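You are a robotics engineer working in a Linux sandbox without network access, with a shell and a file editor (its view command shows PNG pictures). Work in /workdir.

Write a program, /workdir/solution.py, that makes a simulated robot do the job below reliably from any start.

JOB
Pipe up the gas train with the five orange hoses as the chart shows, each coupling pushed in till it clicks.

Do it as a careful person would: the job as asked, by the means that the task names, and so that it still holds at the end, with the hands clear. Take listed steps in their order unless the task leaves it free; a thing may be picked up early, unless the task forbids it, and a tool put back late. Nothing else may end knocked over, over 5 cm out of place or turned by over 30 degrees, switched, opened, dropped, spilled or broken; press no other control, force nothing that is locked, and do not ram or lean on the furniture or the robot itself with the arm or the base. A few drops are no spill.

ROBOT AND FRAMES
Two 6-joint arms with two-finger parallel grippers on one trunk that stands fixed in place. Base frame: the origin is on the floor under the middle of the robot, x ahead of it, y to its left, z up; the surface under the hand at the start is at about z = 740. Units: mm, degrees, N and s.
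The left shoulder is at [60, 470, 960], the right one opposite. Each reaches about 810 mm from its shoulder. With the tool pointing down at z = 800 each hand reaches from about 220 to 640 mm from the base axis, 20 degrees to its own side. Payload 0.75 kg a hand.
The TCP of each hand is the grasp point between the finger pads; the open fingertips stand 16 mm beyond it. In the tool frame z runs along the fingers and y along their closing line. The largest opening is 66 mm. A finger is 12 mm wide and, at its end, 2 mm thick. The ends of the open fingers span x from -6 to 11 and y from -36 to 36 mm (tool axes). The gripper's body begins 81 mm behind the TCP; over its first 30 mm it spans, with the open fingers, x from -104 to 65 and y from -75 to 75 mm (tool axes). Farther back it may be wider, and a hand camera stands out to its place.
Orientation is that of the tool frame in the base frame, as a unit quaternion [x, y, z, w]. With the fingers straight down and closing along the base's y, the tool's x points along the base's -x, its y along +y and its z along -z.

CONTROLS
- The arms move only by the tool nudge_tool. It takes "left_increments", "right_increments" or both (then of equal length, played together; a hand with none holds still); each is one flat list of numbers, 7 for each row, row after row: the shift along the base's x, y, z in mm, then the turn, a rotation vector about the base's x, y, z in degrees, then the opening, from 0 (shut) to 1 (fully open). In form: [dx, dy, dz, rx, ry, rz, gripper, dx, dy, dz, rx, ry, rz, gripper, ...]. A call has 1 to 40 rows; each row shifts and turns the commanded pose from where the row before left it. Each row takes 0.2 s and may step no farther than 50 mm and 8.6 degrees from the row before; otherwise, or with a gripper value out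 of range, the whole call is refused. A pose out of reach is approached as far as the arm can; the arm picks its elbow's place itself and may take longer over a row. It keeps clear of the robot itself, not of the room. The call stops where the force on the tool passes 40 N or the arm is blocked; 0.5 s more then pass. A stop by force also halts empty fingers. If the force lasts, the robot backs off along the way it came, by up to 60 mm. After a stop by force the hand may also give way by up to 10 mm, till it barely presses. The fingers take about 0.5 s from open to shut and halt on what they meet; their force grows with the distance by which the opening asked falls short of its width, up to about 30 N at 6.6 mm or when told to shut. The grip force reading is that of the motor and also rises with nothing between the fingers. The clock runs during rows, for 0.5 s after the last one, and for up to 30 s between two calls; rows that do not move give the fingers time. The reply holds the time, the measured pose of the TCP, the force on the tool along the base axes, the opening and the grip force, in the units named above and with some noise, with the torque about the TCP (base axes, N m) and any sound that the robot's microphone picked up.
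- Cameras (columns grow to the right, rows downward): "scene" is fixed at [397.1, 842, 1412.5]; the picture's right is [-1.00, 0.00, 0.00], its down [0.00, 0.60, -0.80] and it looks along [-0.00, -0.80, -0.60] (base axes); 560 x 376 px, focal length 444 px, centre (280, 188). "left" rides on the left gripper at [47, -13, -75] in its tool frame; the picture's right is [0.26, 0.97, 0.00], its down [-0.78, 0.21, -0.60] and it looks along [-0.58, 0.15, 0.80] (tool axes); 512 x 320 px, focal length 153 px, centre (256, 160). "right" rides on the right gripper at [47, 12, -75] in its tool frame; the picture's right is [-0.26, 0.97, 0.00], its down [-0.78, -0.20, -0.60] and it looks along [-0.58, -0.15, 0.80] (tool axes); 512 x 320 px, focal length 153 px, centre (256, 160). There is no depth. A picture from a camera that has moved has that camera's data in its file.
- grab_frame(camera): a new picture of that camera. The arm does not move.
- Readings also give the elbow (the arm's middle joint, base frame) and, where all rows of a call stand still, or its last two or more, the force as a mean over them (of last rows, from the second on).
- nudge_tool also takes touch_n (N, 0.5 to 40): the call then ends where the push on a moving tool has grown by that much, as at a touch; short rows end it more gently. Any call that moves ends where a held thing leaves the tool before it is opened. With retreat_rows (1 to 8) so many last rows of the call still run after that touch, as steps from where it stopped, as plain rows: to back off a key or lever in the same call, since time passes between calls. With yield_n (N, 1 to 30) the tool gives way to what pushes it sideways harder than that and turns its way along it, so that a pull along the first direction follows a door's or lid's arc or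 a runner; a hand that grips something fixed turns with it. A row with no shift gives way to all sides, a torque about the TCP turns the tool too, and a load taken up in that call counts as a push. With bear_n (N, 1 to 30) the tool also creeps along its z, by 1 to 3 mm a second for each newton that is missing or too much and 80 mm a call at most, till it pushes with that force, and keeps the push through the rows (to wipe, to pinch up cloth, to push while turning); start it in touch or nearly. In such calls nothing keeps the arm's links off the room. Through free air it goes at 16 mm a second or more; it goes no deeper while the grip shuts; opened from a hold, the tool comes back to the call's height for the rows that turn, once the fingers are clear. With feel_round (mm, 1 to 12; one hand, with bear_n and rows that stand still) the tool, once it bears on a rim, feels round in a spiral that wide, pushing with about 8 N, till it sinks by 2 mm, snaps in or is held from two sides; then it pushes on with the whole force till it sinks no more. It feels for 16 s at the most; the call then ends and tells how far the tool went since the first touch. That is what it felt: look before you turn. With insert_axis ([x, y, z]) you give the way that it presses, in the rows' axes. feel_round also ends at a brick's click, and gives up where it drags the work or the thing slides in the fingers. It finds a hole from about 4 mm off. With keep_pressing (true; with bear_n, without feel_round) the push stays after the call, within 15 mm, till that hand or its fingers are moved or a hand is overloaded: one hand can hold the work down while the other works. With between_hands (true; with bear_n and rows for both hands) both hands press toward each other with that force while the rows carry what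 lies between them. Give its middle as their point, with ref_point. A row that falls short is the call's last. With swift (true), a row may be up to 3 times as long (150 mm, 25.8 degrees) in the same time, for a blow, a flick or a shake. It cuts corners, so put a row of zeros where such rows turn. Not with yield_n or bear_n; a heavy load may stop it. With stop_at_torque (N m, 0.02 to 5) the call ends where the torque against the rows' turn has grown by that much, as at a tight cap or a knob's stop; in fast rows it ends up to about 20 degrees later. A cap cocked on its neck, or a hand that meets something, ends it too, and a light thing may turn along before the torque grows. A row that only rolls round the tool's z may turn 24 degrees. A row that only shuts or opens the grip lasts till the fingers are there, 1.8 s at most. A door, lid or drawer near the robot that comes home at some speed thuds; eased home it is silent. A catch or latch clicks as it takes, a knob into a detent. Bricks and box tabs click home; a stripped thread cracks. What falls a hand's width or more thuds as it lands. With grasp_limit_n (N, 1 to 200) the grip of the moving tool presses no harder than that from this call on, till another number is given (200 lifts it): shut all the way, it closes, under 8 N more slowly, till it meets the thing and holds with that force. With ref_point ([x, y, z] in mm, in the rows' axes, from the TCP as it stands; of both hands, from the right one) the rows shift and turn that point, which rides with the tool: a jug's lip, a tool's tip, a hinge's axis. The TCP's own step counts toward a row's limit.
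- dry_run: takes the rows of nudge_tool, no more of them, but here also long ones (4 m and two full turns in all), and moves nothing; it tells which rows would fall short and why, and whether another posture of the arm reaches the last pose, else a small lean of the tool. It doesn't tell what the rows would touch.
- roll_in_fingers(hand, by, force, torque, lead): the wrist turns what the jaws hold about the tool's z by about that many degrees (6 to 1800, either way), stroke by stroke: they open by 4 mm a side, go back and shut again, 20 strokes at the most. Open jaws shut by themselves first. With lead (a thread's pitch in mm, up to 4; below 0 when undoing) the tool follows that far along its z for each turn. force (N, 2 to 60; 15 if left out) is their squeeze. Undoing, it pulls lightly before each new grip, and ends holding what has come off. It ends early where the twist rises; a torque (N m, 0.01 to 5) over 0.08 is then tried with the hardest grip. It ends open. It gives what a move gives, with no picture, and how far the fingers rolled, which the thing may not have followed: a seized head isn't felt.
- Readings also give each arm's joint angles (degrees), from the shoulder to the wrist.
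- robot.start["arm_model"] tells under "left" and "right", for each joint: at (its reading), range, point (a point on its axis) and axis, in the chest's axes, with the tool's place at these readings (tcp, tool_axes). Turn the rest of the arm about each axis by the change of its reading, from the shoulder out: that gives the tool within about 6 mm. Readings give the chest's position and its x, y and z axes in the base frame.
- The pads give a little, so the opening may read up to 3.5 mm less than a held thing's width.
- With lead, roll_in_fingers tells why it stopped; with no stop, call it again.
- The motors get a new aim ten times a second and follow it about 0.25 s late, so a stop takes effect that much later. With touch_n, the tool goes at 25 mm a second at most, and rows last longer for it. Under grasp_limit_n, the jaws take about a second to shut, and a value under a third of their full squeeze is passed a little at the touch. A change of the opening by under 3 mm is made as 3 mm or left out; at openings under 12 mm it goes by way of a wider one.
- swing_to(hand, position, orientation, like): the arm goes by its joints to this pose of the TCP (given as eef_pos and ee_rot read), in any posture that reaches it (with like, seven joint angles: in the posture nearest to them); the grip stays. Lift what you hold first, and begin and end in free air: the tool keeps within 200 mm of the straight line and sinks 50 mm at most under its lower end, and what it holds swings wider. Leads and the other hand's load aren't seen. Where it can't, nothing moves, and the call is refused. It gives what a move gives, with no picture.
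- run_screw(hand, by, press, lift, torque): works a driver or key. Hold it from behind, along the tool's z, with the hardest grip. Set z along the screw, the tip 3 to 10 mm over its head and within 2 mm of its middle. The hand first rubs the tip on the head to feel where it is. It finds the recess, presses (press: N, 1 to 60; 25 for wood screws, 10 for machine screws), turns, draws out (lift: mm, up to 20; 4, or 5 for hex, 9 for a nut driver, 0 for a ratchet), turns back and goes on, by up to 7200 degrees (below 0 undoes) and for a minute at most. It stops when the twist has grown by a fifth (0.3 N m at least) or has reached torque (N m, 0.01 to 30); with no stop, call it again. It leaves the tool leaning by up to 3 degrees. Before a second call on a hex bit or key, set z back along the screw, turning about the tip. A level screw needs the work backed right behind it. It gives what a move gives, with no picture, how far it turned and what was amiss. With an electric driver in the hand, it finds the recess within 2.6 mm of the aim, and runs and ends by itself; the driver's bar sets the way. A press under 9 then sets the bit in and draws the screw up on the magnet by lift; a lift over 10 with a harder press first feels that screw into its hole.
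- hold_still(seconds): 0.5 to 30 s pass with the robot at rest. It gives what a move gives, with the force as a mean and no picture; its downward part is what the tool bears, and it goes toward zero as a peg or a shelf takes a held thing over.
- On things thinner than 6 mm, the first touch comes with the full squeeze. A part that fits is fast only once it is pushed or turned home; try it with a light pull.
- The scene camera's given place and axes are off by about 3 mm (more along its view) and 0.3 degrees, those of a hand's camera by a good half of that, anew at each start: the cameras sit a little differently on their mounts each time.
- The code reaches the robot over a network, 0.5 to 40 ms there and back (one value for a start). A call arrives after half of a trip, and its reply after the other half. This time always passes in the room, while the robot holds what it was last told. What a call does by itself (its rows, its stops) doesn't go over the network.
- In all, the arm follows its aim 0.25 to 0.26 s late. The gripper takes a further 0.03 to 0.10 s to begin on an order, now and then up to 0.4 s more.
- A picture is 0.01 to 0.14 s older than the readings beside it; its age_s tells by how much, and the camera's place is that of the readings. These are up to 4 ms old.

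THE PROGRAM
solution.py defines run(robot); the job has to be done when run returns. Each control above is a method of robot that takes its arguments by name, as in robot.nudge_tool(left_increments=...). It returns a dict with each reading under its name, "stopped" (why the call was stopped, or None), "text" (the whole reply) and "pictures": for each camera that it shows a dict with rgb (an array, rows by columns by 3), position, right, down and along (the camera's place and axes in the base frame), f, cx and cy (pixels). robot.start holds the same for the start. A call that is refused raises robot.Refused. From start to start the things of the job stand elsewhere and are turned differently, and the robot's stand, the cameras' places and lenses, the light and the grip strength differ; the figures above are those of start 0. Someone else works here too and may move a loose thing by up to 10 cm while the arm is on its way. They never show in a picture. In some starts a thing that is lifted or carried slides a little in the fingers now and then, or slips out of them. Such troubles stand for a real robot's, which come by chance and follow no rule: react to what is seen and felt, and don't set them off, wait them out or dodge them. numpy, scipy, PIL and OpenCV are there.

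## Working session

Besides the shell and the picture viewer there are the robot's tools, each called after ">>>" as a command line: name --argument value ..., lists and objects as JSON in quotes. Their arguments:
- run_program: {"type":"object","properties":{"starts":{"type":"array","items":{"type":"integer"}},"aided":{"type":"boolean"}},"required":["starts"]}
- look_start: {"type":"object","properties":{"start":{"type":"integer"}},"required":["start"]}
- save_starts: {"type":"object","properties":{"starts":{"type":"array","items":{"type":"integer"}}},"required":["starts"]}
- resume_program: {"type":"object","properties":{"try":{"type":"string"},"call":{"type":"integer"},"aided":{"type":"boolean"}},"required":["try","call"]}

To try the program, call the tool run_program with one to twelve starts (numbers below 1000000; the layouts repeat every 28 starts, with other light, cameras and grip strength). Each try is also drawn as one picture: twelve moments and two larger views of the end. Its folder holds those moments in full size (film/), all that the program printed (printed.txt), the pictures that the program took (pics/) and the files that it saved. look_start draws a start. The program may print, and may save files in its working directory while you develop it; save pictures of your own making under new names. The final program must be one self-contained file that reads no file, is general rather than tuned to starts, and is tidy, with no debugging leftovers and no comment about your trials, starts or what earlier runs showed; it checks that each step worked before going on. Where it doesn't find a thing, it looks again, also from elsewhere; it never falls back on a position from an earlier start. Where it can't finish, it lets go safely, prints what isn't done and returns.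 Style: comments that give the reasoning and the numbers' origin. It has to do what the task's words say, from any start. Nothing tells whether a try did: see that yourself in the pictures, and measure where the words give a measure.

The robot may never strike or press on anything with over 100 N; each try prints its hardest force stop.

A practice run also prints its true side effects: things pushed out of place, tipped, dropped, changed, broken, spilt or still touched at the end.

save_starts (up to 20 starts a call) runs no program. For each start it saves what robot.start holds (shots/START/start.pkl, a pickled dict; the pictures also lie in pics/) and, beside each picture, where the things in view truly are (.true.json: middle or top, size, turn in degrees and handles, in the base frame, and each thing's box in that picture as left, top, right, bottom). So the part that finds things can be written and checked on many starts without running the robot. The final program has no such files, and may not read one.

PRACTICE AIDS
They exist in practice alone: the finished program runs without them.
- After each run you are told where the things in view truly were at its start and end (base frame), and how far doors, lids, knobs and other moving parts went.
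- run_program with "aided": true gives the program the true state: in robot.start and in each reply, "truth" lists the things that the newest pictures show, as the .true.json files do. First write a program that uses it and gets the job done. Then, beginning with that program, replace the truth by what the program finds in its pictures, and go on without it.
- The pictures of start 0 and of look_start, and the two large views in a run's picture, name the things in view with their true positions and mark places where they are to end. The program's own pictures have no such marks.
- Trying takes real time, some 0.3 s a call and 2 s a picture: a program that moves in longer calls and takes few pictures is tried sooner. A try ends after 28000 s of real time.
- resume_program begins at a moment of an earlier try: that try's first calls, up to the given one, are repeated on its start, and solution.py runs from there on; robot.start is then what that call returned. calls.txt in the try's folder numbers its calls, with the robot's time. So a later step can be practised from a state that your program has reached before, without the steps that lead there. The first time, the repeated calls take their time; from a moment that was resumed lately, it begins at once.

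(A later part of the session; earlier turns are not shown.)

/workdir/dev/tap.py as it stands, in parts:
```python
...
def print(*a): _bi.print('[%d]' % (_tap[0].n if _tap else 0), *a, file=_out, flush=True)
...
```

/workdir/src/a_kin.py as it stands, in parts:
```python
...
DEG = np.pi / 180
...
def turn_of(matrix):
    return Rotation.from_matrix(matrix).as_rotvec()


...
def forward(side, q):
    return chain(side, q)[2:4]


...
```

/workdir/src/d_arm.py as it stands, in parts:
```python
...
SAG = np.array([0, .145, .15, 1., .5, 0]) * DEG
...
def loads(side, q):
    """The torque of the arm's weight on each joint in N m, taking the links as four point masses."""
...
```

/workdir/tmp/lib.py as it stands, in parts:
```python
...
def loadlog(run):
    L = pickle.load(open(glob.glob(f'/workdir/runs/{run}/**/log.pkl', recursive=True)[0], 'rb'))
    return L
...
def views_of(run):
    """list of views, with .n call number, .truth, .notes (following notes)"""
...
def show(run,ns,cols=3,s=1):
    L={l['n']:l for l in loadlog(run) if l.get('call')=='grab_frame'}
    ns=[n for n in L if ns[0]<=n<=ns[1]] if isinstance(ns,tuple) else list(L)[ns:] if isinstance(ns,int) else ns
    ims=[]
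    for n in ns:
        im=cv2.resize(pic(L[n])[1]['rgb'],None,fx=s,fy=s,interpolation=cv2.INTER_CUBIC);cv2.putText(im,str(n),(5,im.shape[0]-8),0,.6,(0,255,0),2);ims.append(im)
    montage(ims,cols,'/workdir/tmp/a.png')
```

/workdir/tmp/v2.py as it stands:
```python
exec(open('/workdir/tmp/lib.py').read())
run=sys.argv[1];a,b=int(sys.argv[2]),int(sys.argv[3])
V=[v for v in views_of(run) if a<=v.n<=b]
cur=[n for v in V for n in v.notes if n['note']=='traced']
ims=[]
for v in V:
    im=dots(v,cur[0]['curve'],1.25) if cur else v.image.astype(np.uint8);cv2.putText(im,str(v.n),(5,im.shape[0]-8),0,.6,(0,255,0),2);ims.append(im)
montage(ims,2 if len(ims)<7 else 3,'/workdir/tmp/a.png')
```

View /workdir/tmp/a.png

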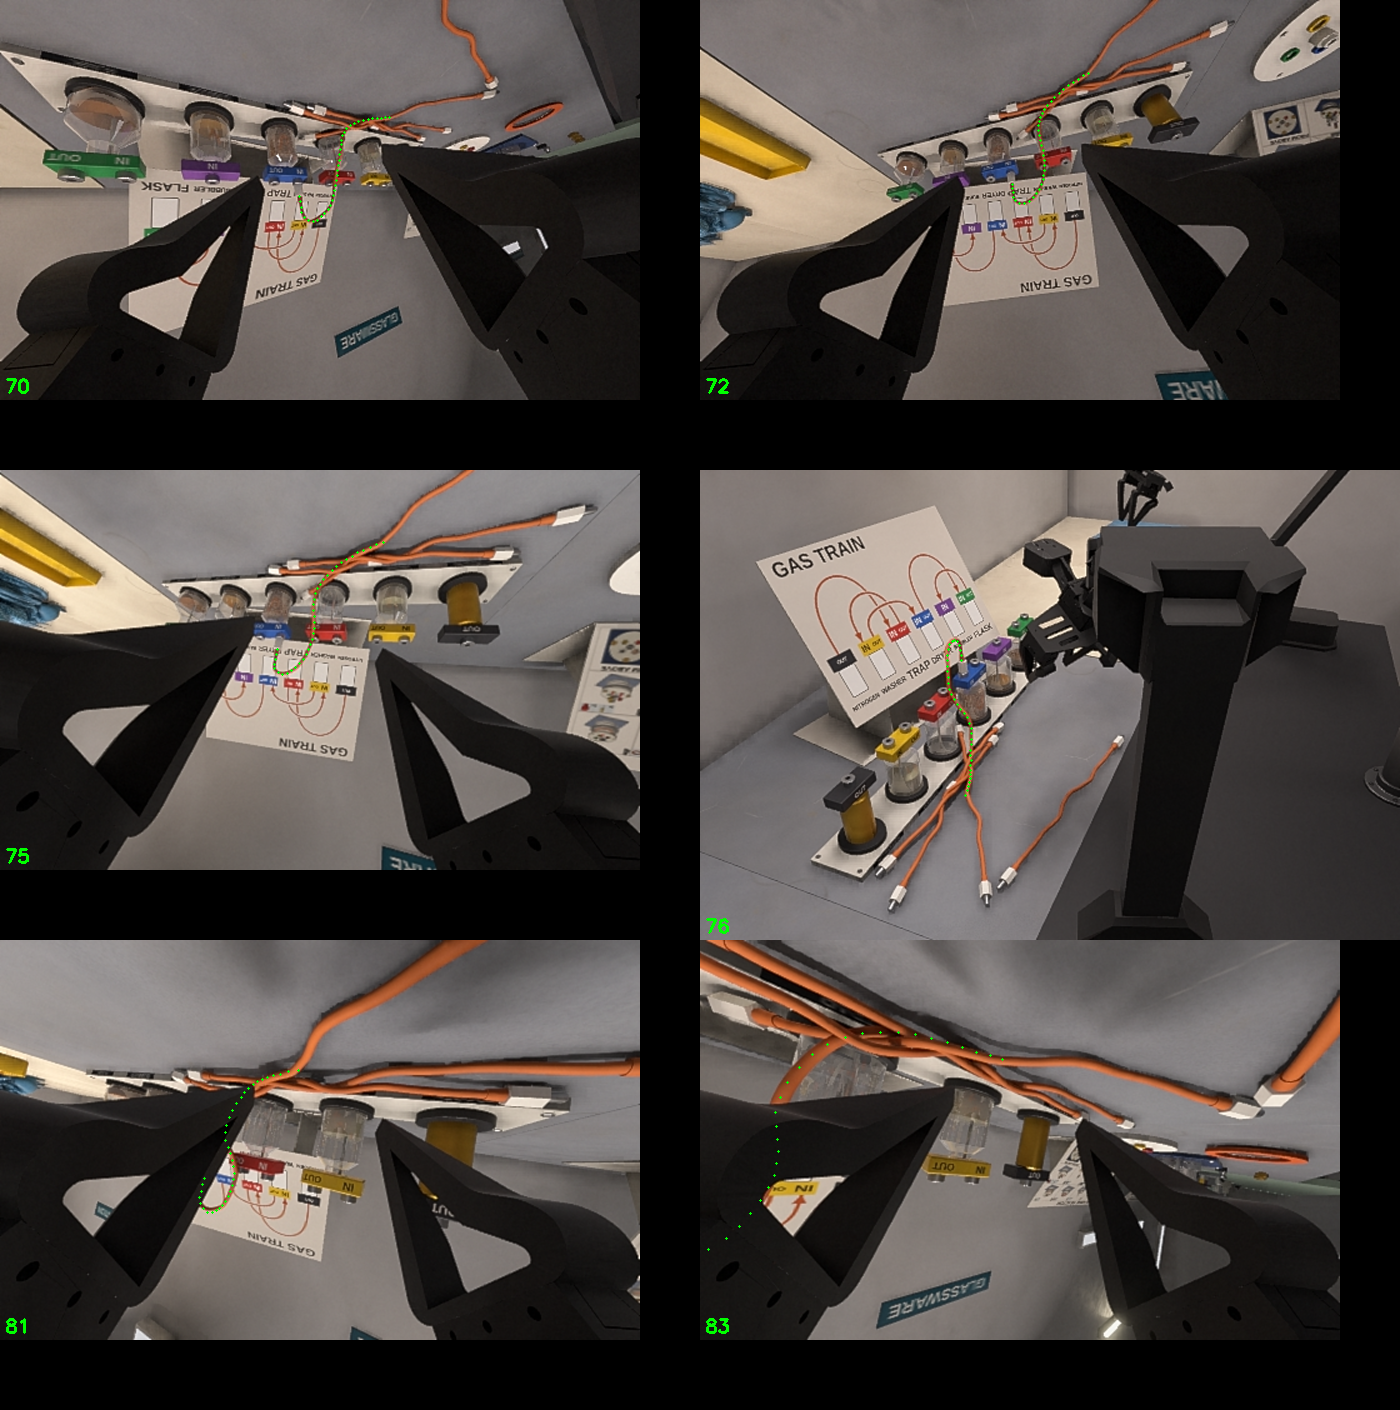

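```bash
cd /workdir && grep -E "found|MOVE|SEATED|traced|close " runs/023_start13/out.txt | head -32 | cut -c1-330; python - <<'EOF'
exec(open('/workdir/tmp/lib.py').read())
L=loadlog('023_start13')
sc=[l['n'] for l in L if l.get('call')=='grab_frame' and l['kw']['camera']=='scene'][:5]
show('023_start13',sc[:4]+[473,475],2,1.2) if False else None
ns=[l['n'] for l in L if l.get('call')=='grab_frame' and 469<l['n']<=475]
show('023_start13',sc[:4]+ns,2,1.2);print(sc,ns)
EOF
```

```text
[28] found [([334.0, 163.0, 750.0], 0.91, 0.0), ([350.0, 407.0, 747.0], 0.89, 0.0), ([383.0, -221.0, 750.0], 0.86, 0.0), ([419.0, 354.0, 747.0], 0.82, 0.0), ([361.0, -2.0, 749.0], 0.81, 0.0), ([505.0, 424.0, 747.0], 0.79, 0.0), ([482.0, -167.0, 746.0], 0.75, 0.0), ([285.0, 52.0, 753.0], 0.68, 0.1), ([478.0, 128.0, 752.0], 0.57, 
[28] MOVE WASHER IN left cost 2.5 [361.   -2.5 748.6] [-0.3 -1.  -0.1] 138 [ -49.7   47.3   78.7  -29.5   43.8 -104.2]
[58] SEATED WASHER IN True -0.1 0
[65] traced q 0.82 4 [450.  426.8 762.9] [-0.2  0.3 -0.9] dist 204 az 121
[72]    close 2 [([450.6, 426.2, 763.0], [-0.2, 0.28, -0.94], 0.55)]
[72] MOVE TRAP OUT left cost 0.9 [450.6 426.2 763. ] [-0.2  0.3 -0.9] None [-32.2  37.7 126.7 -84.3 -57.7  41. ]
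[118] SEATED TRAP OUT True -0.5 0
[129] found [([333.0, 160.0, 749.0], 0.91, 0.0), ([383.0, -223.0, 750.0], 0.89, 0.0), ([348.0, 406.0, 747.0], 0.89, 0.0), ([503.0, 424.0, 747.0], 0.78, 0.0), ([482.0, -169.0, 746.0], 0.75, 0.0), ([283.0, 50.0, 751.0], 0.69, 0.1), ([477.0, 126.0, 751.0], 0.57, 4.0)]
[129] MOVE WASHER OUT left cost 3.3 [283.4  49.5 751.5] [-0.2 -1.  -0.1] 138 [-52.9  34.  106.8 -44.2  29.  -92.6]
[161] SEATED WASHER OUT True -0.2 0
[168] traced q 0.87 4 [420.9 354.4 762.7] [-0.2  0.2 -0.9] dist 200 az 133
[174]    close 2 [([428.0, 351.1, 761.1], [0.03, 0.08, -1.0], 0.24)]
[174] MOVE DRYER IN left cost 2.0 [428.  351.1 761.1] [ 0.   0.1 -1. ] None [  6.4  35.  130.4  80.8 -53.3 -13.1]
[217] SEATED DRYER IN True -0.4 0
[226] found [([333.0, 159.0, 749.0], 0.92, 0.0), ([383.0, -223.0, 750.0], 0.89, 0.0), ([503.0, 424.0, 747.0], 0.77, 0.0), ([481.0, -169.0, 747.0], 0.76, 0.0), ([478.0, 125.0, 748.0], 0.55, 4.0), ([452.0, 64.0, 747.0], 0.42, 4.1), ([579.0, 256.0, 857.0], 0.39, 6.1)]
[226] MOVE FLASK IN right cost 3.7 [ 480.9 -169.2  746.9] [ 0.6 -0.8 -0.1] 138 [ 46.3  51.7  70.6 -28.4  65.7 -65.7]
[258] SEATED FLASK IN True -0.1 0
[265] traced q 0.90 4 [500.6 -16.4 761.8] [-0.5  0.2 -0.9] dist 200 az 106
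[272]    close 2 [([506.4, -13.2, 762.0], [-0.17, 0.35, -0.92], 0.64)]
[272] MOVE DRYER OUT right cost 3.4 [506.4 -13.2 762. ] [-0.2  0.3 -0.9] None [  53.    52.4   82.4 -104.3   25.6  150.4]
[305] SEATED DRYER OUT True 0.0 0
[314] found [([422.0, 71.0, 754.0], 0.87, 0.0), ([450.0, 111.0, 754.0], 0.76, 3.2), ([504.0, 424.0, 747.0], 0.75, 0.0), ([588.0, 257.0, 847.0], 0.35, 6.1)]
[314] MOVE NITROGEN OUT left cost 3.4 [422.   71.1 753.5] [-0.2 -1.  -0.1] 138 [-37.9  45.   83.4 -35.5  45.8 -90. ]
[332] found [([418.0, 68.0, 753.0], 0.88, 2.0), ([502.0, 417.0, 750.0], 0.77, 0.0), ([445.0, 107.0, 753.0], 0.67, 3.2), ([589.0, 256.0, 847.0], 0.33, 7.4)]
[332] MOVE NITROGEN OUT left cost 5.7 [418.2  68.1 753.2] [-0.2 -1.  -0. ] 138 [-37.9  45.   84.2 -38.1  45.3 -87.6]
[352] found [([395.0, 72.0, 749.0], 0.81, 0.0), ([499.0, 419.0, 747.0], 0.8, 0.0), ([423.0, 104.0, 752.0], 0.77, 3.3), ([587.0, 87.0, 845.0], 0.32, 6.5)]
[352] MOVE NITROGEN OUT left cost 4.8 [394.6  71.8 748.6] [-0.3 -0.9 -0.1] 138 [-39.5  43.8  86.9 -36.2  45.9 -84.4]
[404] found [([387.0, 72.0, 748.0], 0.77, 2.0), ([490.0, 420.0, 747.0], 0.73, 0.0), ([583.0, 212.0, 855.0], 0.37, 6.0), ([584.0, 257.0, 856.0], 0.35, 6.1)]
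[404] MOVE NITROGEN OUT left cost 4.9 [490.5 419.5 746.8] [ 0.4  0.9 -0.1] -138 [-18.8  32.  112.8  48.8  32.9  51.3]
[460] SEATED NITROGEN OUT True -0.2 0
[469] traced q 0.96 4 [399.2 243.6 763.6] [-0.  -0.2 -1. ] dist 186 az -148
[475]    close 2 []
[5, 65, 168, 265, 469] [473, 475]
```

View /workdir/tmp/a.png

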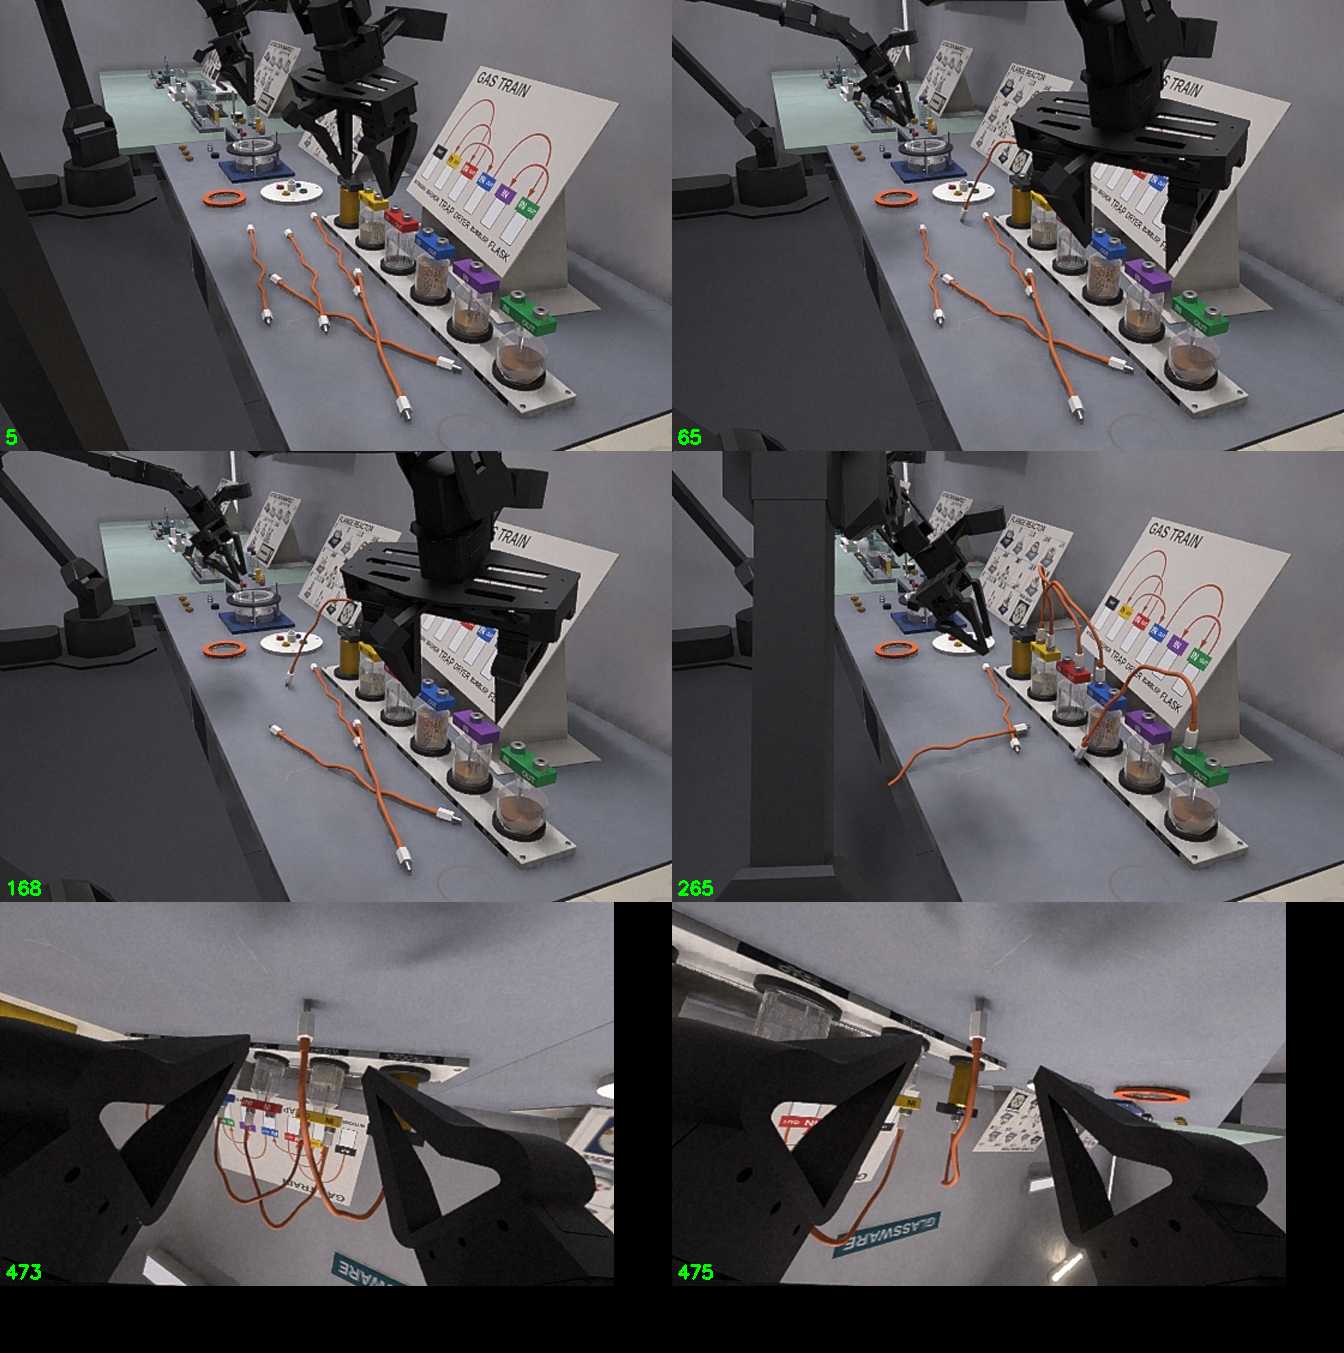

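```bash
cd /workdir && python - <<'EOF'
exec(open('/workdir/tmp/lib.py').read())
L=loadlog('023_start13')
for l in L:
    if 'call' in l and 366<=l['n']<=378 and l['call']!='grab_frame':
        b=l['before']['arms']['left'];print(l['n'],l['call'],l['r']['left_eef_pos'],l['r']['left_ft_force'],(b['aim']-b['read'])/DEG,b['learnt'][1]/DEG,b['learnt'][-1]/DEG)
EOF
awk -F'[][]' '$2>=100 && $2<=140' runs/023_start3/out.txt | cut -c1-160;  for r in "2 262 272" "2 492 503" "11 360 370" "6 90 99"; do set -- $r; echo == $1; awk -F'[][]' -v a=$2 -v b=$3 '$2>=a && $2<=b' runs/023_start$1/out.txt | cut -c1-160; done; grep -E "traced|close |true end" runs/023_start0/out.txt | awk -F'[][]' '$2>=170 && $2<=230' | cut -c1-150
```

```text
366 nudge_tool [550.9, 327.1, 918.4] [-4.6, 2.8, 0.3] [ 0.06  1.21 -0.03  0.93  1.3  -2.86] [-0.12  0.8   0.8   0.48  0.78 -0.8 ] [-0.14  0.79  0.76  0.47  0.13 -0.8 ]
368 nudge_tool [551.6, 328.6, 913.5] [1.0, 0.0, 1.8] [ 0.13  0.85  0.12  1.89  0.93 -3.31] [-0.09  0.8   0.8   0.8   0.78 -0.8 ] [-0.14  0.79  0.8   0.47  0.62 -0.8 ]
369 nudge_tool [551.9, 329.8, 912.9] [0.9, 0.2, 1.3] [-0.32  0.99  0.99  1.73  0.87 -3.48] [-0.09  0.8   0.8   0.8   0.78 -0.8 ] [-0.12  0.79  0.8   0.47  0.8  -0.8 ]
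370 nudge_tool [551.2, 329.0, 913.0] [1.2, -0.1, 2.5] [-0.43  0.92  0.89  1.52  1.08 -3.06] [-0.09  0.8   0.8   0.8   0.78 -0.8 ] [-0.22  0.79  0.8   0.47  0.8  -0.8 ]
372 nudge_tool [551.6, 329.6, 913.0] [0.8, 0.0, 1.9] [-0.38  0.98  0.75  1.41  1.05 -2.91] [-0.09  0.8   0.8   0.8   0.78 -0.8 ] [-0.18  0.79  0.8   0.47  0.8  -0.8 ]
373 nudge_tool [551.3, 329.0, 912.4] [0.8, -0.2, 1.9] [-0.48  0.9   1.14  1.99  1.03 -3.73] [-0.09  0.8   0.8   0.8   0.78 -0.8 ] [-0.27  0.79  0.8   0.47  0.8  -0.8 ]
374 nudge_tool [551.3, 328.0, 912.4] [0.9, 0.0, 1.9] [-0.48  0.89  0.88  1.54  1.16 -3.28] [-0.09  0.8   0.8   0.8   0.78 -0.8 ] [-0.28  0.79  0.8   0.47  0.8  -0.8 ]
376 nudge_tool [550.9, 329.3, 911.3] [-0.8, 0.0, 1.0] [-0.35  0.72  1.26  1.97  0.85 -3.55] [-0.09  0.8   0.8   0.8   0.78 -0.8 ] [-0.17  0.79  0.8   0.47  0.8  -0.8 ]
377 nudge_tool [551.4, 329.5, 912.6] [0.1, -0.9, 2.0] [-0.36  0.86  0.81  1.59  1.16 -3.19] [-0.09  0.8   0.8   0.8   0.78 -0.8 ] [-0.16  0.79  0.8   0.47  0.8  -0.8 ]
378 nudge_tool [552.2, 329.6, 912.9] [0.9, -1.0, 2.2] [-0.4   0.96  0.94  1.69  1.13 -3.41] [-0.09  0.8   0.8   0.8   0.78 -0.8 ] [-0.2   0.79  0.8   0.47  0.8  -0.8 ]
[102]    spot 3 [0. 0.] poised [0.2 1.4 2.1] landed [-0.7 -0.5 -3.5] [1.2 2.1 5. ]
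[103]    spot 5 [0. 0.] poised [0.2 1.4 2.1] landed [-0.8 -0.4 -4.5] [2.5 4.3 8.4]
[104]    push 8 0 [-0.1  0.1 -0.4] [ 1.8  2.1 14.8] 
[105]    push 10 0 [-0.1  0.2 -0.5] [ 3.4  3.3 17.8] 
[106]    push 13 0 [-0.2  0.2 -0.6] [ 3.1  2.6 21.2] 
[107]    push 16 0 [-1.   0.  -2.8] [ 4.2  2.1 23.6] 
[111]    standing 0.40 orange 1.00 gap 7.1
[116]    behind 7.134505712868986 4.2
[117]    push 9 0 [-1.6  1.5 -1.4] [ 0.3  1.5 16. ] 
[118]    push 11 0 [-2.   1.7 -1.8] [-0.8 -0.5 21.7] 
[119]    push 13 0 [-2.   1.5 -4. ] [ 0.3  1.1 22.9] 
[120]    push 15 0 [-2.6  1.9 -4.5] [-2.1 -0.7 27.6] 
[121]    push 17 0 [-3.   2.3 -4.9] [-2.1 -1.1 30.4] 
[122]    push 19 0 [-3.5  2.7 -5.4] [-2.2 -2.1 33.7] 
[123]    push 17 2 [-3.7  2.7 -5.6] [-4.5 -2.  32.5] 
[124]    push 17 4 [-3.7  2.9 -5.6] [-8.8 -6.4 33.2] 
[125]    push 17 6 [-3.7  3.2 -5.6] [-11.9  -8.5  33.8] 
[126]    push 17 8 [-3.4  3.8 -5.6] [-13.3  -9.5  33.6] 
[127]    push 17 10 [-2.4  5.1 -5.5] [-14.1  -9.7  34.4] 
[131]    standing 0.28 orange 0.01 gap -0.0
[131]       true seat [497.0, -123.0, 884.0] seen-true [ 4.4 -3.7 -6.9] tilt true 23 seen 0
[137]    standing 0.33 orange 0.21 gap 0.1
[137]       true seat [497.0, -123.0, 884.0] seen-true [ 4.5 -3.7 -6.9] tilt true 23 seen 0
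[138] Looking again: the coupling has come out of its socket
== 2
[266]    refind 0.72 [1.05, 0.64] [-0.1  0.4  1. ] [-0.3  0.2 -0.9] [-0.2  0.2 -0.9]
[266]       true pick [466.0, 59.0, 763.0] seen-true [1.1 5.7 0.4] tilt true 20 seen 21
[268]    refind 0.62 [0.82, 0.76] [ 0.  -0.1  0.5] [-0.3  0.2 -0.9] [-0.3  0.2 -0.9]
[268]       true pick [466.0, 59.0, 763.0] seen-true [1.1 5.6 0.9] tilt true 20 seen 21
[270]    refind 0.53 [0.79, 0.51] [-0.2 -0.  -0.1] [-0.3  0.2 -0.9] [-0.3  0.2 -0.9]
[270]       true pick [466.0, 59.0, 763.0] seen-true [0.9 5.5 0.8] tilt true 20 seen 21
[271]    closed 11.3 [ 8.9 -0.4  6.9] slant 59.4
[271] Looking again: the nut is not between the fingers
== 2
[493]    refind 0.73 [0.7, 0.54] [-0.8 -0.4 -0.4] [-0.1  0.3 -1. ] [-0.   0.3 -0.9]
[493]       true pick [438.0, -49.0, 763.0] seen-true [ 4.6  5.5 -0.6] tilt true 21 seen 16
[495]    refind 0.66 [0.85, 0.79] [-0.9 -0.9  0.7] [-0.1  0.2 -1. ] [-0.1  0.3 -1. ]
[495]       true pick [438.0, -49.0, 763.0] seen-true [3.8 4.6 0.1] tilt true 21 seen 12
[497]    refind 0.63 [0.88, 0.83] [-0.8  0.1  0.3] [-0.1  0.2 -1. ] [-0.1  0.2 -1. ]
[497]       true pick [438.0, -49.0, 763.0] seen-true [3.  4.8 0.5] tilt true 21 seen 13
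[498]    closed 11.8 [7.1 0.4 6.1] slant 61.5
[500]       true held [424.0, -49.0, 804.0] seen-true [2.3 4.7 0.4] tilt true 21 seen 21
[500]    held False 0.69 [0.52, 0.3, 0.22, 0.57, 0.36, 0.19, 0.22] [9.6 0.4 0.9] slant 71.7 side -1.1
[500]    seat az 10 [ 53.5  48.2  71.   84.4 -40.7 -65.1] from [ 64.4  46.5  82.6 113.  -54.9 -53. ]
[502] Looking again: the nut is not between the fingers
== 11
[364]    refind 0.77 [1.23, 1.17] [-0.4 -0.1  0.5] [ 0. -1.  0.] [ 0. -1.  0.]
[364]       true pick [439.0, -77.0, 747.0] seen-true [2.  6.9 0. ] tilt true 90 seen 90
[368] STOP lost left [-11.5   6.2 -21.7] [ -55.5   55.3   67.2   -7.3   20.5 -131.9] [ -55.    55.2   66.7   -7.6   19.7 -131.9]
[369] Looking again: the hand was stopped while reaching
== 6
[90] traced q 0.95 4 [387.  249.8 745.2] [ 0.3  0.5 -0.8] dist 153 az -141
[96]    close 2 [([383.9, 249.1, 747.9], [0.63, 0.67, -0.4], 0.26)]
[96]       true end [385.0, 254.0, 747.0] seen-true [-1.1 -4.9  0.9] tilt true 90 seen 67
[96] MOVE TRAP IN left cost 3.2 [383.9 249.1 747.9] [ 0.6  0.7 -0.4] None [-31.   25.7 136.4  27.  -18.1  60.5]
[98]    refind 0.16 [0.0, 0.23] [5.4 0.7 0.9] [ 0.2  0.7 -0.6] [ 0.6  0.7 -0.4]
[98] Looking again: the coupling is not where it was
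[182] traced q 0.97 4 [430.5  43.4 762.4] [-0.2 -0.3 -0.9] dist 200 az -128
[186]    close 2 [([438.0, 75.7, 753.8], [0.36, 0.63, -0.69], 0.23)]
[186]       true end [434.0, 51.0, 763.0] seen-true [-3.5 -7.6 -0.6] tilt true 21 seen 21
[193] traced q 0.89 9 [430.6  43.8 762.1] [-0.2 -0.3 -0.9] dist 200 az -128
[199]    close 2 []
[199]       true end [434.0, 51.0, 763.0] seen-true [-3.4 -7.2 -0.9] tilt true 21 seen 20
[208] traced q 0.95 4 [431.3  43.2 761.6] [-0.2 -0.3 -0.9] dist 200 az -128
[212]    close 2 [([442.1, 78.6, 751.5], [0.32, 0.64, -0.7], 0.26)]
[212]       true end [434.0, 51.0, 763.0] seen-true [-2.7 -7.8 -1.4] tilt true 21 seen 19
[219] traced q 0.88 9 [430.9  43.6 762. ] [-0.2 -0.3 -0.9] dist 200 az -128
[225]    close 2 [([431.8, 47.2, 761.6], [-0.16, -0.1, -0.98], 0.26)]
[225]       true end [434.0, 51.0, 763.0] seen-true [-2.2 -3.8 -1.4] tilt true 21 seen 11
```

```bash
cd /workdir && python - <<'EOF'
import re,glob,collections
cnt=collections.Counter();beh=0;n=0
for f in sorted(glob.glob('/workdir/runs/023_start*/out.txt')):
    k=0;b=0;row=[]
    for t in open(f):
        if 'MOVE' in t:k=0;b=0
        if ' spot 3 ' in t:k+=1
        if 'behind' in t:b+=1
        if 'SEATED' in t: cnt[k]+=1;row.append(f'{k}{"b"*b}')
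    print(f.split('/')[3],' '.join(row))
print(sorted(cnt.items()))
EOF
ls runs/023_start13/film; grep INSPECT runs/023_start*/out.txt | awk '{print $NF}' | python -c "
import sys,numpy as np
v=[float(x) for x in sys.stdin if x.strip()!='None'];print(len(v),np.percentile(v,[0,5,50,95,100]))"
```

```text
023_start0 1 1b 2 1 1b 1b 1 1b 1b 2
023_start10 1
023_start11 3 1 1 1b 1b 1b 1 1b 2bb 1b
023_start12 1b 1b 1b 1 1 1b 1 1 1 1
023_start13 1 1b 1 1b 1 1 1b
023_start14 1b 1b 3 2 3 1b 1b 2b 5 1b
023_start2 1 1 1 1 2 1b 1 1 1 1b
023_start3 1 1b 1 10b 8bb 1 3b 3b 4b 1b
023_start6 1b 1 3b 1 1 1 3 1b 1b 1
023_start7 1 1b 1 1 1 1 1b 1b 1 1
023_start8 1 1b 1 1 3 1 1 1b 1 1b
023_start9 1 1b 1 1 1 1b 2b 2 1b 1b
[(1, 88), (2, 8), (3, 8), (4, 1), (5, 1), (8, 1), (10, 1)]
00_0s.png
01_54s.png
02_87s.png
03_140s.png
04_199s.png
05_308s.png
06_418s.png
07_611s.png
08_681s.png
09_766s.png
10_829s.png
11_913s.png
100 [-2.94642842 -2.13023747  0.16552826  0.70923516  1.14278596]
```

```bash
cd /workdir && cat > tmp/t12.py <<'EOF'
exec(open('/workdir/tmp/lib.py').read())
def mism(b,side):
    a=b['arms'][side];due=a['aim']+SAG*loads(side,a['read'])
    (p,R),(p2,R2)=forward(side,due),forward(side,a['read'])
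    return p-p2,turn_of(R@R2.T)/DEG
run,a,b=sys.argv[1],int(sys.argv[2]),int(sys.argv[3])
L=[l for l in loadlog(run) if 'call' in l]
for l,nx in zip(L,L[1:]):
    if a<=l['n']<=b and l['call']!='grab_frame':
        side=nx['before']['side'];d,r=mism(nx['before'],side)
        rows=len(l['kw'].get(side+'_increments',[]))//7
        print(l['n'],l['call'][:5],rows,side,d.round(1),r.round(1),(nx['before']['arms'][side]['read']/DEG).round(),[t for t in l['r']['text'].splitlines() if not t.startswith(('left','right','time','chest'))][:2])
EOF
python tmp/t12.py 023_start13 352 368 | cut -c1-260;  python tmp/t12.py 023_start11 356 368 | cut -c1-260
```

```text
353 nudge 0 left [ -6.3   6.  -13.4] [ 0.7 -1.1  0.8] [-12. -30. 117.  -5.  76.  18.] []
354 nudge 18 left [ -4.    2.4 -15.7] [1.1 1.3 0.4] [-38.  37.  89. -31.  50. -88.] []
356 nudge 3 left [ -7.5   4.1 -17.3] [ 1.4  1.6 -0.6] [-38.  42.  89. -38.  45. -83.] []
358 nudge 2 left [ -5.6   3.5 -16. ] [ 0.9  1.3 -0.5] [-39.  44.  89. -39.  45. -83.] []
360 nudge 4 left [ -5.1   4.5 -16.2] [ 1.3  1.2 -0.1] [-39.  44.  88. -39.  45. -82.] []
361 nudge 6 left [ 0.1  2.6 -1.6] [ 0.4 -0.2  0.3] [-39.  34.  88. -34.  52. -90.] []
363 nudge 19 left [-6.7  5.6 -9.6] [-0.  -0.5  1.3] [ -45.    4.  129.   88.   60. -157.] ['heard: thud, thud, thud, thud']
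364 nudge 7 left [ -2.5   5.5 -14.2] [ 0.8 -0.1  1.9] [ -41.   18.  112.   74.   64. -124.] []
366 nudge 6 left [ -1.6   5.2 -14.6] [ 0.6 -0.5  1.3] [ -35.   28.  101.   78.   60. -123.] []
368 nudge 4 left [ -6.7   4.  -20.3] [0.9 0.3 0.9] [ -35.   28.  101.   78.   59. -122.] []
356 nudge 23 left [ 4.4  1.6 -5.7] [0.1 0.4 0.3] [ -56.   47.   72.    4.   27. -145.] []
358 nudge 3 left [ 3.3  2.8 -6.2] [0.3 0.2 0.2] [ -55.   53.   70.   -5.   19. -135.] []
360 nudge 2 left [ 2.   2.7 -9.4] [0.6 0.7 0. ] [ -55.   55.   67.   -6.   19. -134.] []
361 nudge 2 left [  0.3   3.3 -10.9] [ 0.8  0.7 -0. ] [ -55.   55.   67.   -7.   20. -133.] []
362 nudge 2 left [ -7.3   5.9 -18.4] [ 1.8  1.2 -0.4] [ -55.   55.   67.   -7.   20. -133.] []
363 nudge 2 left [ -7.7   6.7 -19.5] [ 2.2  1.2 -0.6] [ -55.   55.   67.   -7.   20. -132.] []
365 nudge 2 left [ -9.7   6.6 -21.2] [ 2.   1.8 -0.3] [ -55.   55.   67.   -7.   20. -133.] []
366 nudge 2 left [-11.3   6.9 -22.9] [ 2.4  1.7 -0.7] [ -55.   55.   67.   -8.   20. -132.] []
367 nudge 2 left [-11.8   8.  -24.8] [ 2.9  1.5 -0.9] [ -55.   55.   67.   -8.   20. -132.] []
368 nudge 2 left [-13.    8.8 -26.5] [ 3.1  1.9 -0.8] [ -55.   55.   67.   -8.   20. -132.] []
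```

```bash
cd /workdir && python - <<'EOF'
exec(open('/workdir/tmp/lib.py').read())
V=views_of('023_start6');v=[v for v in V if v.n==90][0]
for t in v.truth: print({k:x for k,x in t.items() if k not in('box','size')})
print([ (w.n,w.cam) for w in V if 80<w.n<100])
EOF
python tmp/v2.py 023_start6 84 96
```

```text
{'name': 'gas hose', 'centre': [431.0, 273.0, 895.0], 'corners': [[364.0, 214.0, 783.0], [364.0, 214.0, 783.0], [504.0, 349.0, 898.0], [503.0, 349.0, 906.0]], 'top_z': 953.0}
{'name': 'hose coupling', 'centre': [504.0, 348.0, 877.0], 'yaw': 52.0, 'tilt': 2, 'foot_top_z': [853.0, 901.0]}
{'name': 'hose coupling', 'centre': [358.0, 209.0, 763.0], 'yaw': 42.0, 'tilt': 22, 'foot_top_z': [738.0, 788.0]}
{'name': 'gas hose', 'centre': [338.0, 31.0, 744.0], 'corners': [[321.0, -128.0, 747.0], [321.0, -128.0, 747.0], [366.0, 189.0, 747.0], [366.0, 189.0, 747.0]], 'top_z': 747.0}
{'name': 'hose coupling', 'centre': [372.0, 209.0, 747.0], 'yaw': -15.0, 'tilt': 90, 'foot_top_z': [740.0, 754.0]}
{'name': 'hose coupling', 'centre': [320.0, -149.0, 747.0], 'yaw': 177.0, 'tilt': 90, 'foot_top_z': [740.0, 754.0]}
{'name': 'gas hose', 'centre': [320.0, 127.0, 744.0], 'corners': [[305.0, -32.0, 747.0], [305.0, -32.0, 747.0], [339.0, 286.0, 747.0], [339.0, 286.0, 747.0]], 'top_z': 747.0}
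{'name': 'hose coupling', 'centre': [343.0, 308.0, 747.0], 'yaw': -10.0, 'tilt': 90, 'foot_top_z': [740.0, 754.0]}
{'name': 'hose coupling', 'centre': [304.0, -54.0, 747.0], 'yaw': 176.0, 'tilt': 90, 'foot_top_z': [740.0, 754.0]}
{'name': 'gas hose', 'centre': [368.0, -63.0, 744.0], 'corners': [[360.0, 97.0, 747.0], [390.0, -221.0, 747.0], [390.0, -221.0, 747.0], [360.0, 97.0, 747.0]], 'top_z': 747.0}
{'name': 'hose coupling', 'centre': [361.0, 119.0, 747.0], 'yaw': -2.0, 'tilt': 90, 'foot_top_z': [740.0, 754.0]}
{'name': 'hose coupling', 'centre': [396.0, -242.0, 747.0], 'yaw': -166.0, 'tilt': 90, 'foot_top_z': [740.0, 754.0]}
{'name': 'gas hose', 'centre': [426.0, 77.0, 744.0], 'corners': [[391.0, 233.0, 747.0], [448.0, -81.0, 747.0], [448.0, -81.0, 747.0], [391.0, 233.0, 747.0]], 'top_z': 747.0}
{'name': 'hose coupling', 'centre': [385.0, 254.0, 747.0], 'yaw': 16.0, 'tilt': 90, 'foot_top_z': [740.0, 754.0]}
{'name': 'hose coupling', 'centre': [450.0, -103.0, 747.0], 'yaw': -174.0, 'tilt': 90, 'foot_top_z': [740.0, 754.0]}
{'name': 'yellow tray', 'centre': [350.0, -505.0, 757.0], 'yaw': -90.0, 'tilt': 0, 'foot_top_z': [740.0, 775.0]}
[(83, 'left'), (87, 'left'), (89, 'left'), (90, 'scene'), (94, 'left'), (96, 'left'), (98, 'left')]
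```

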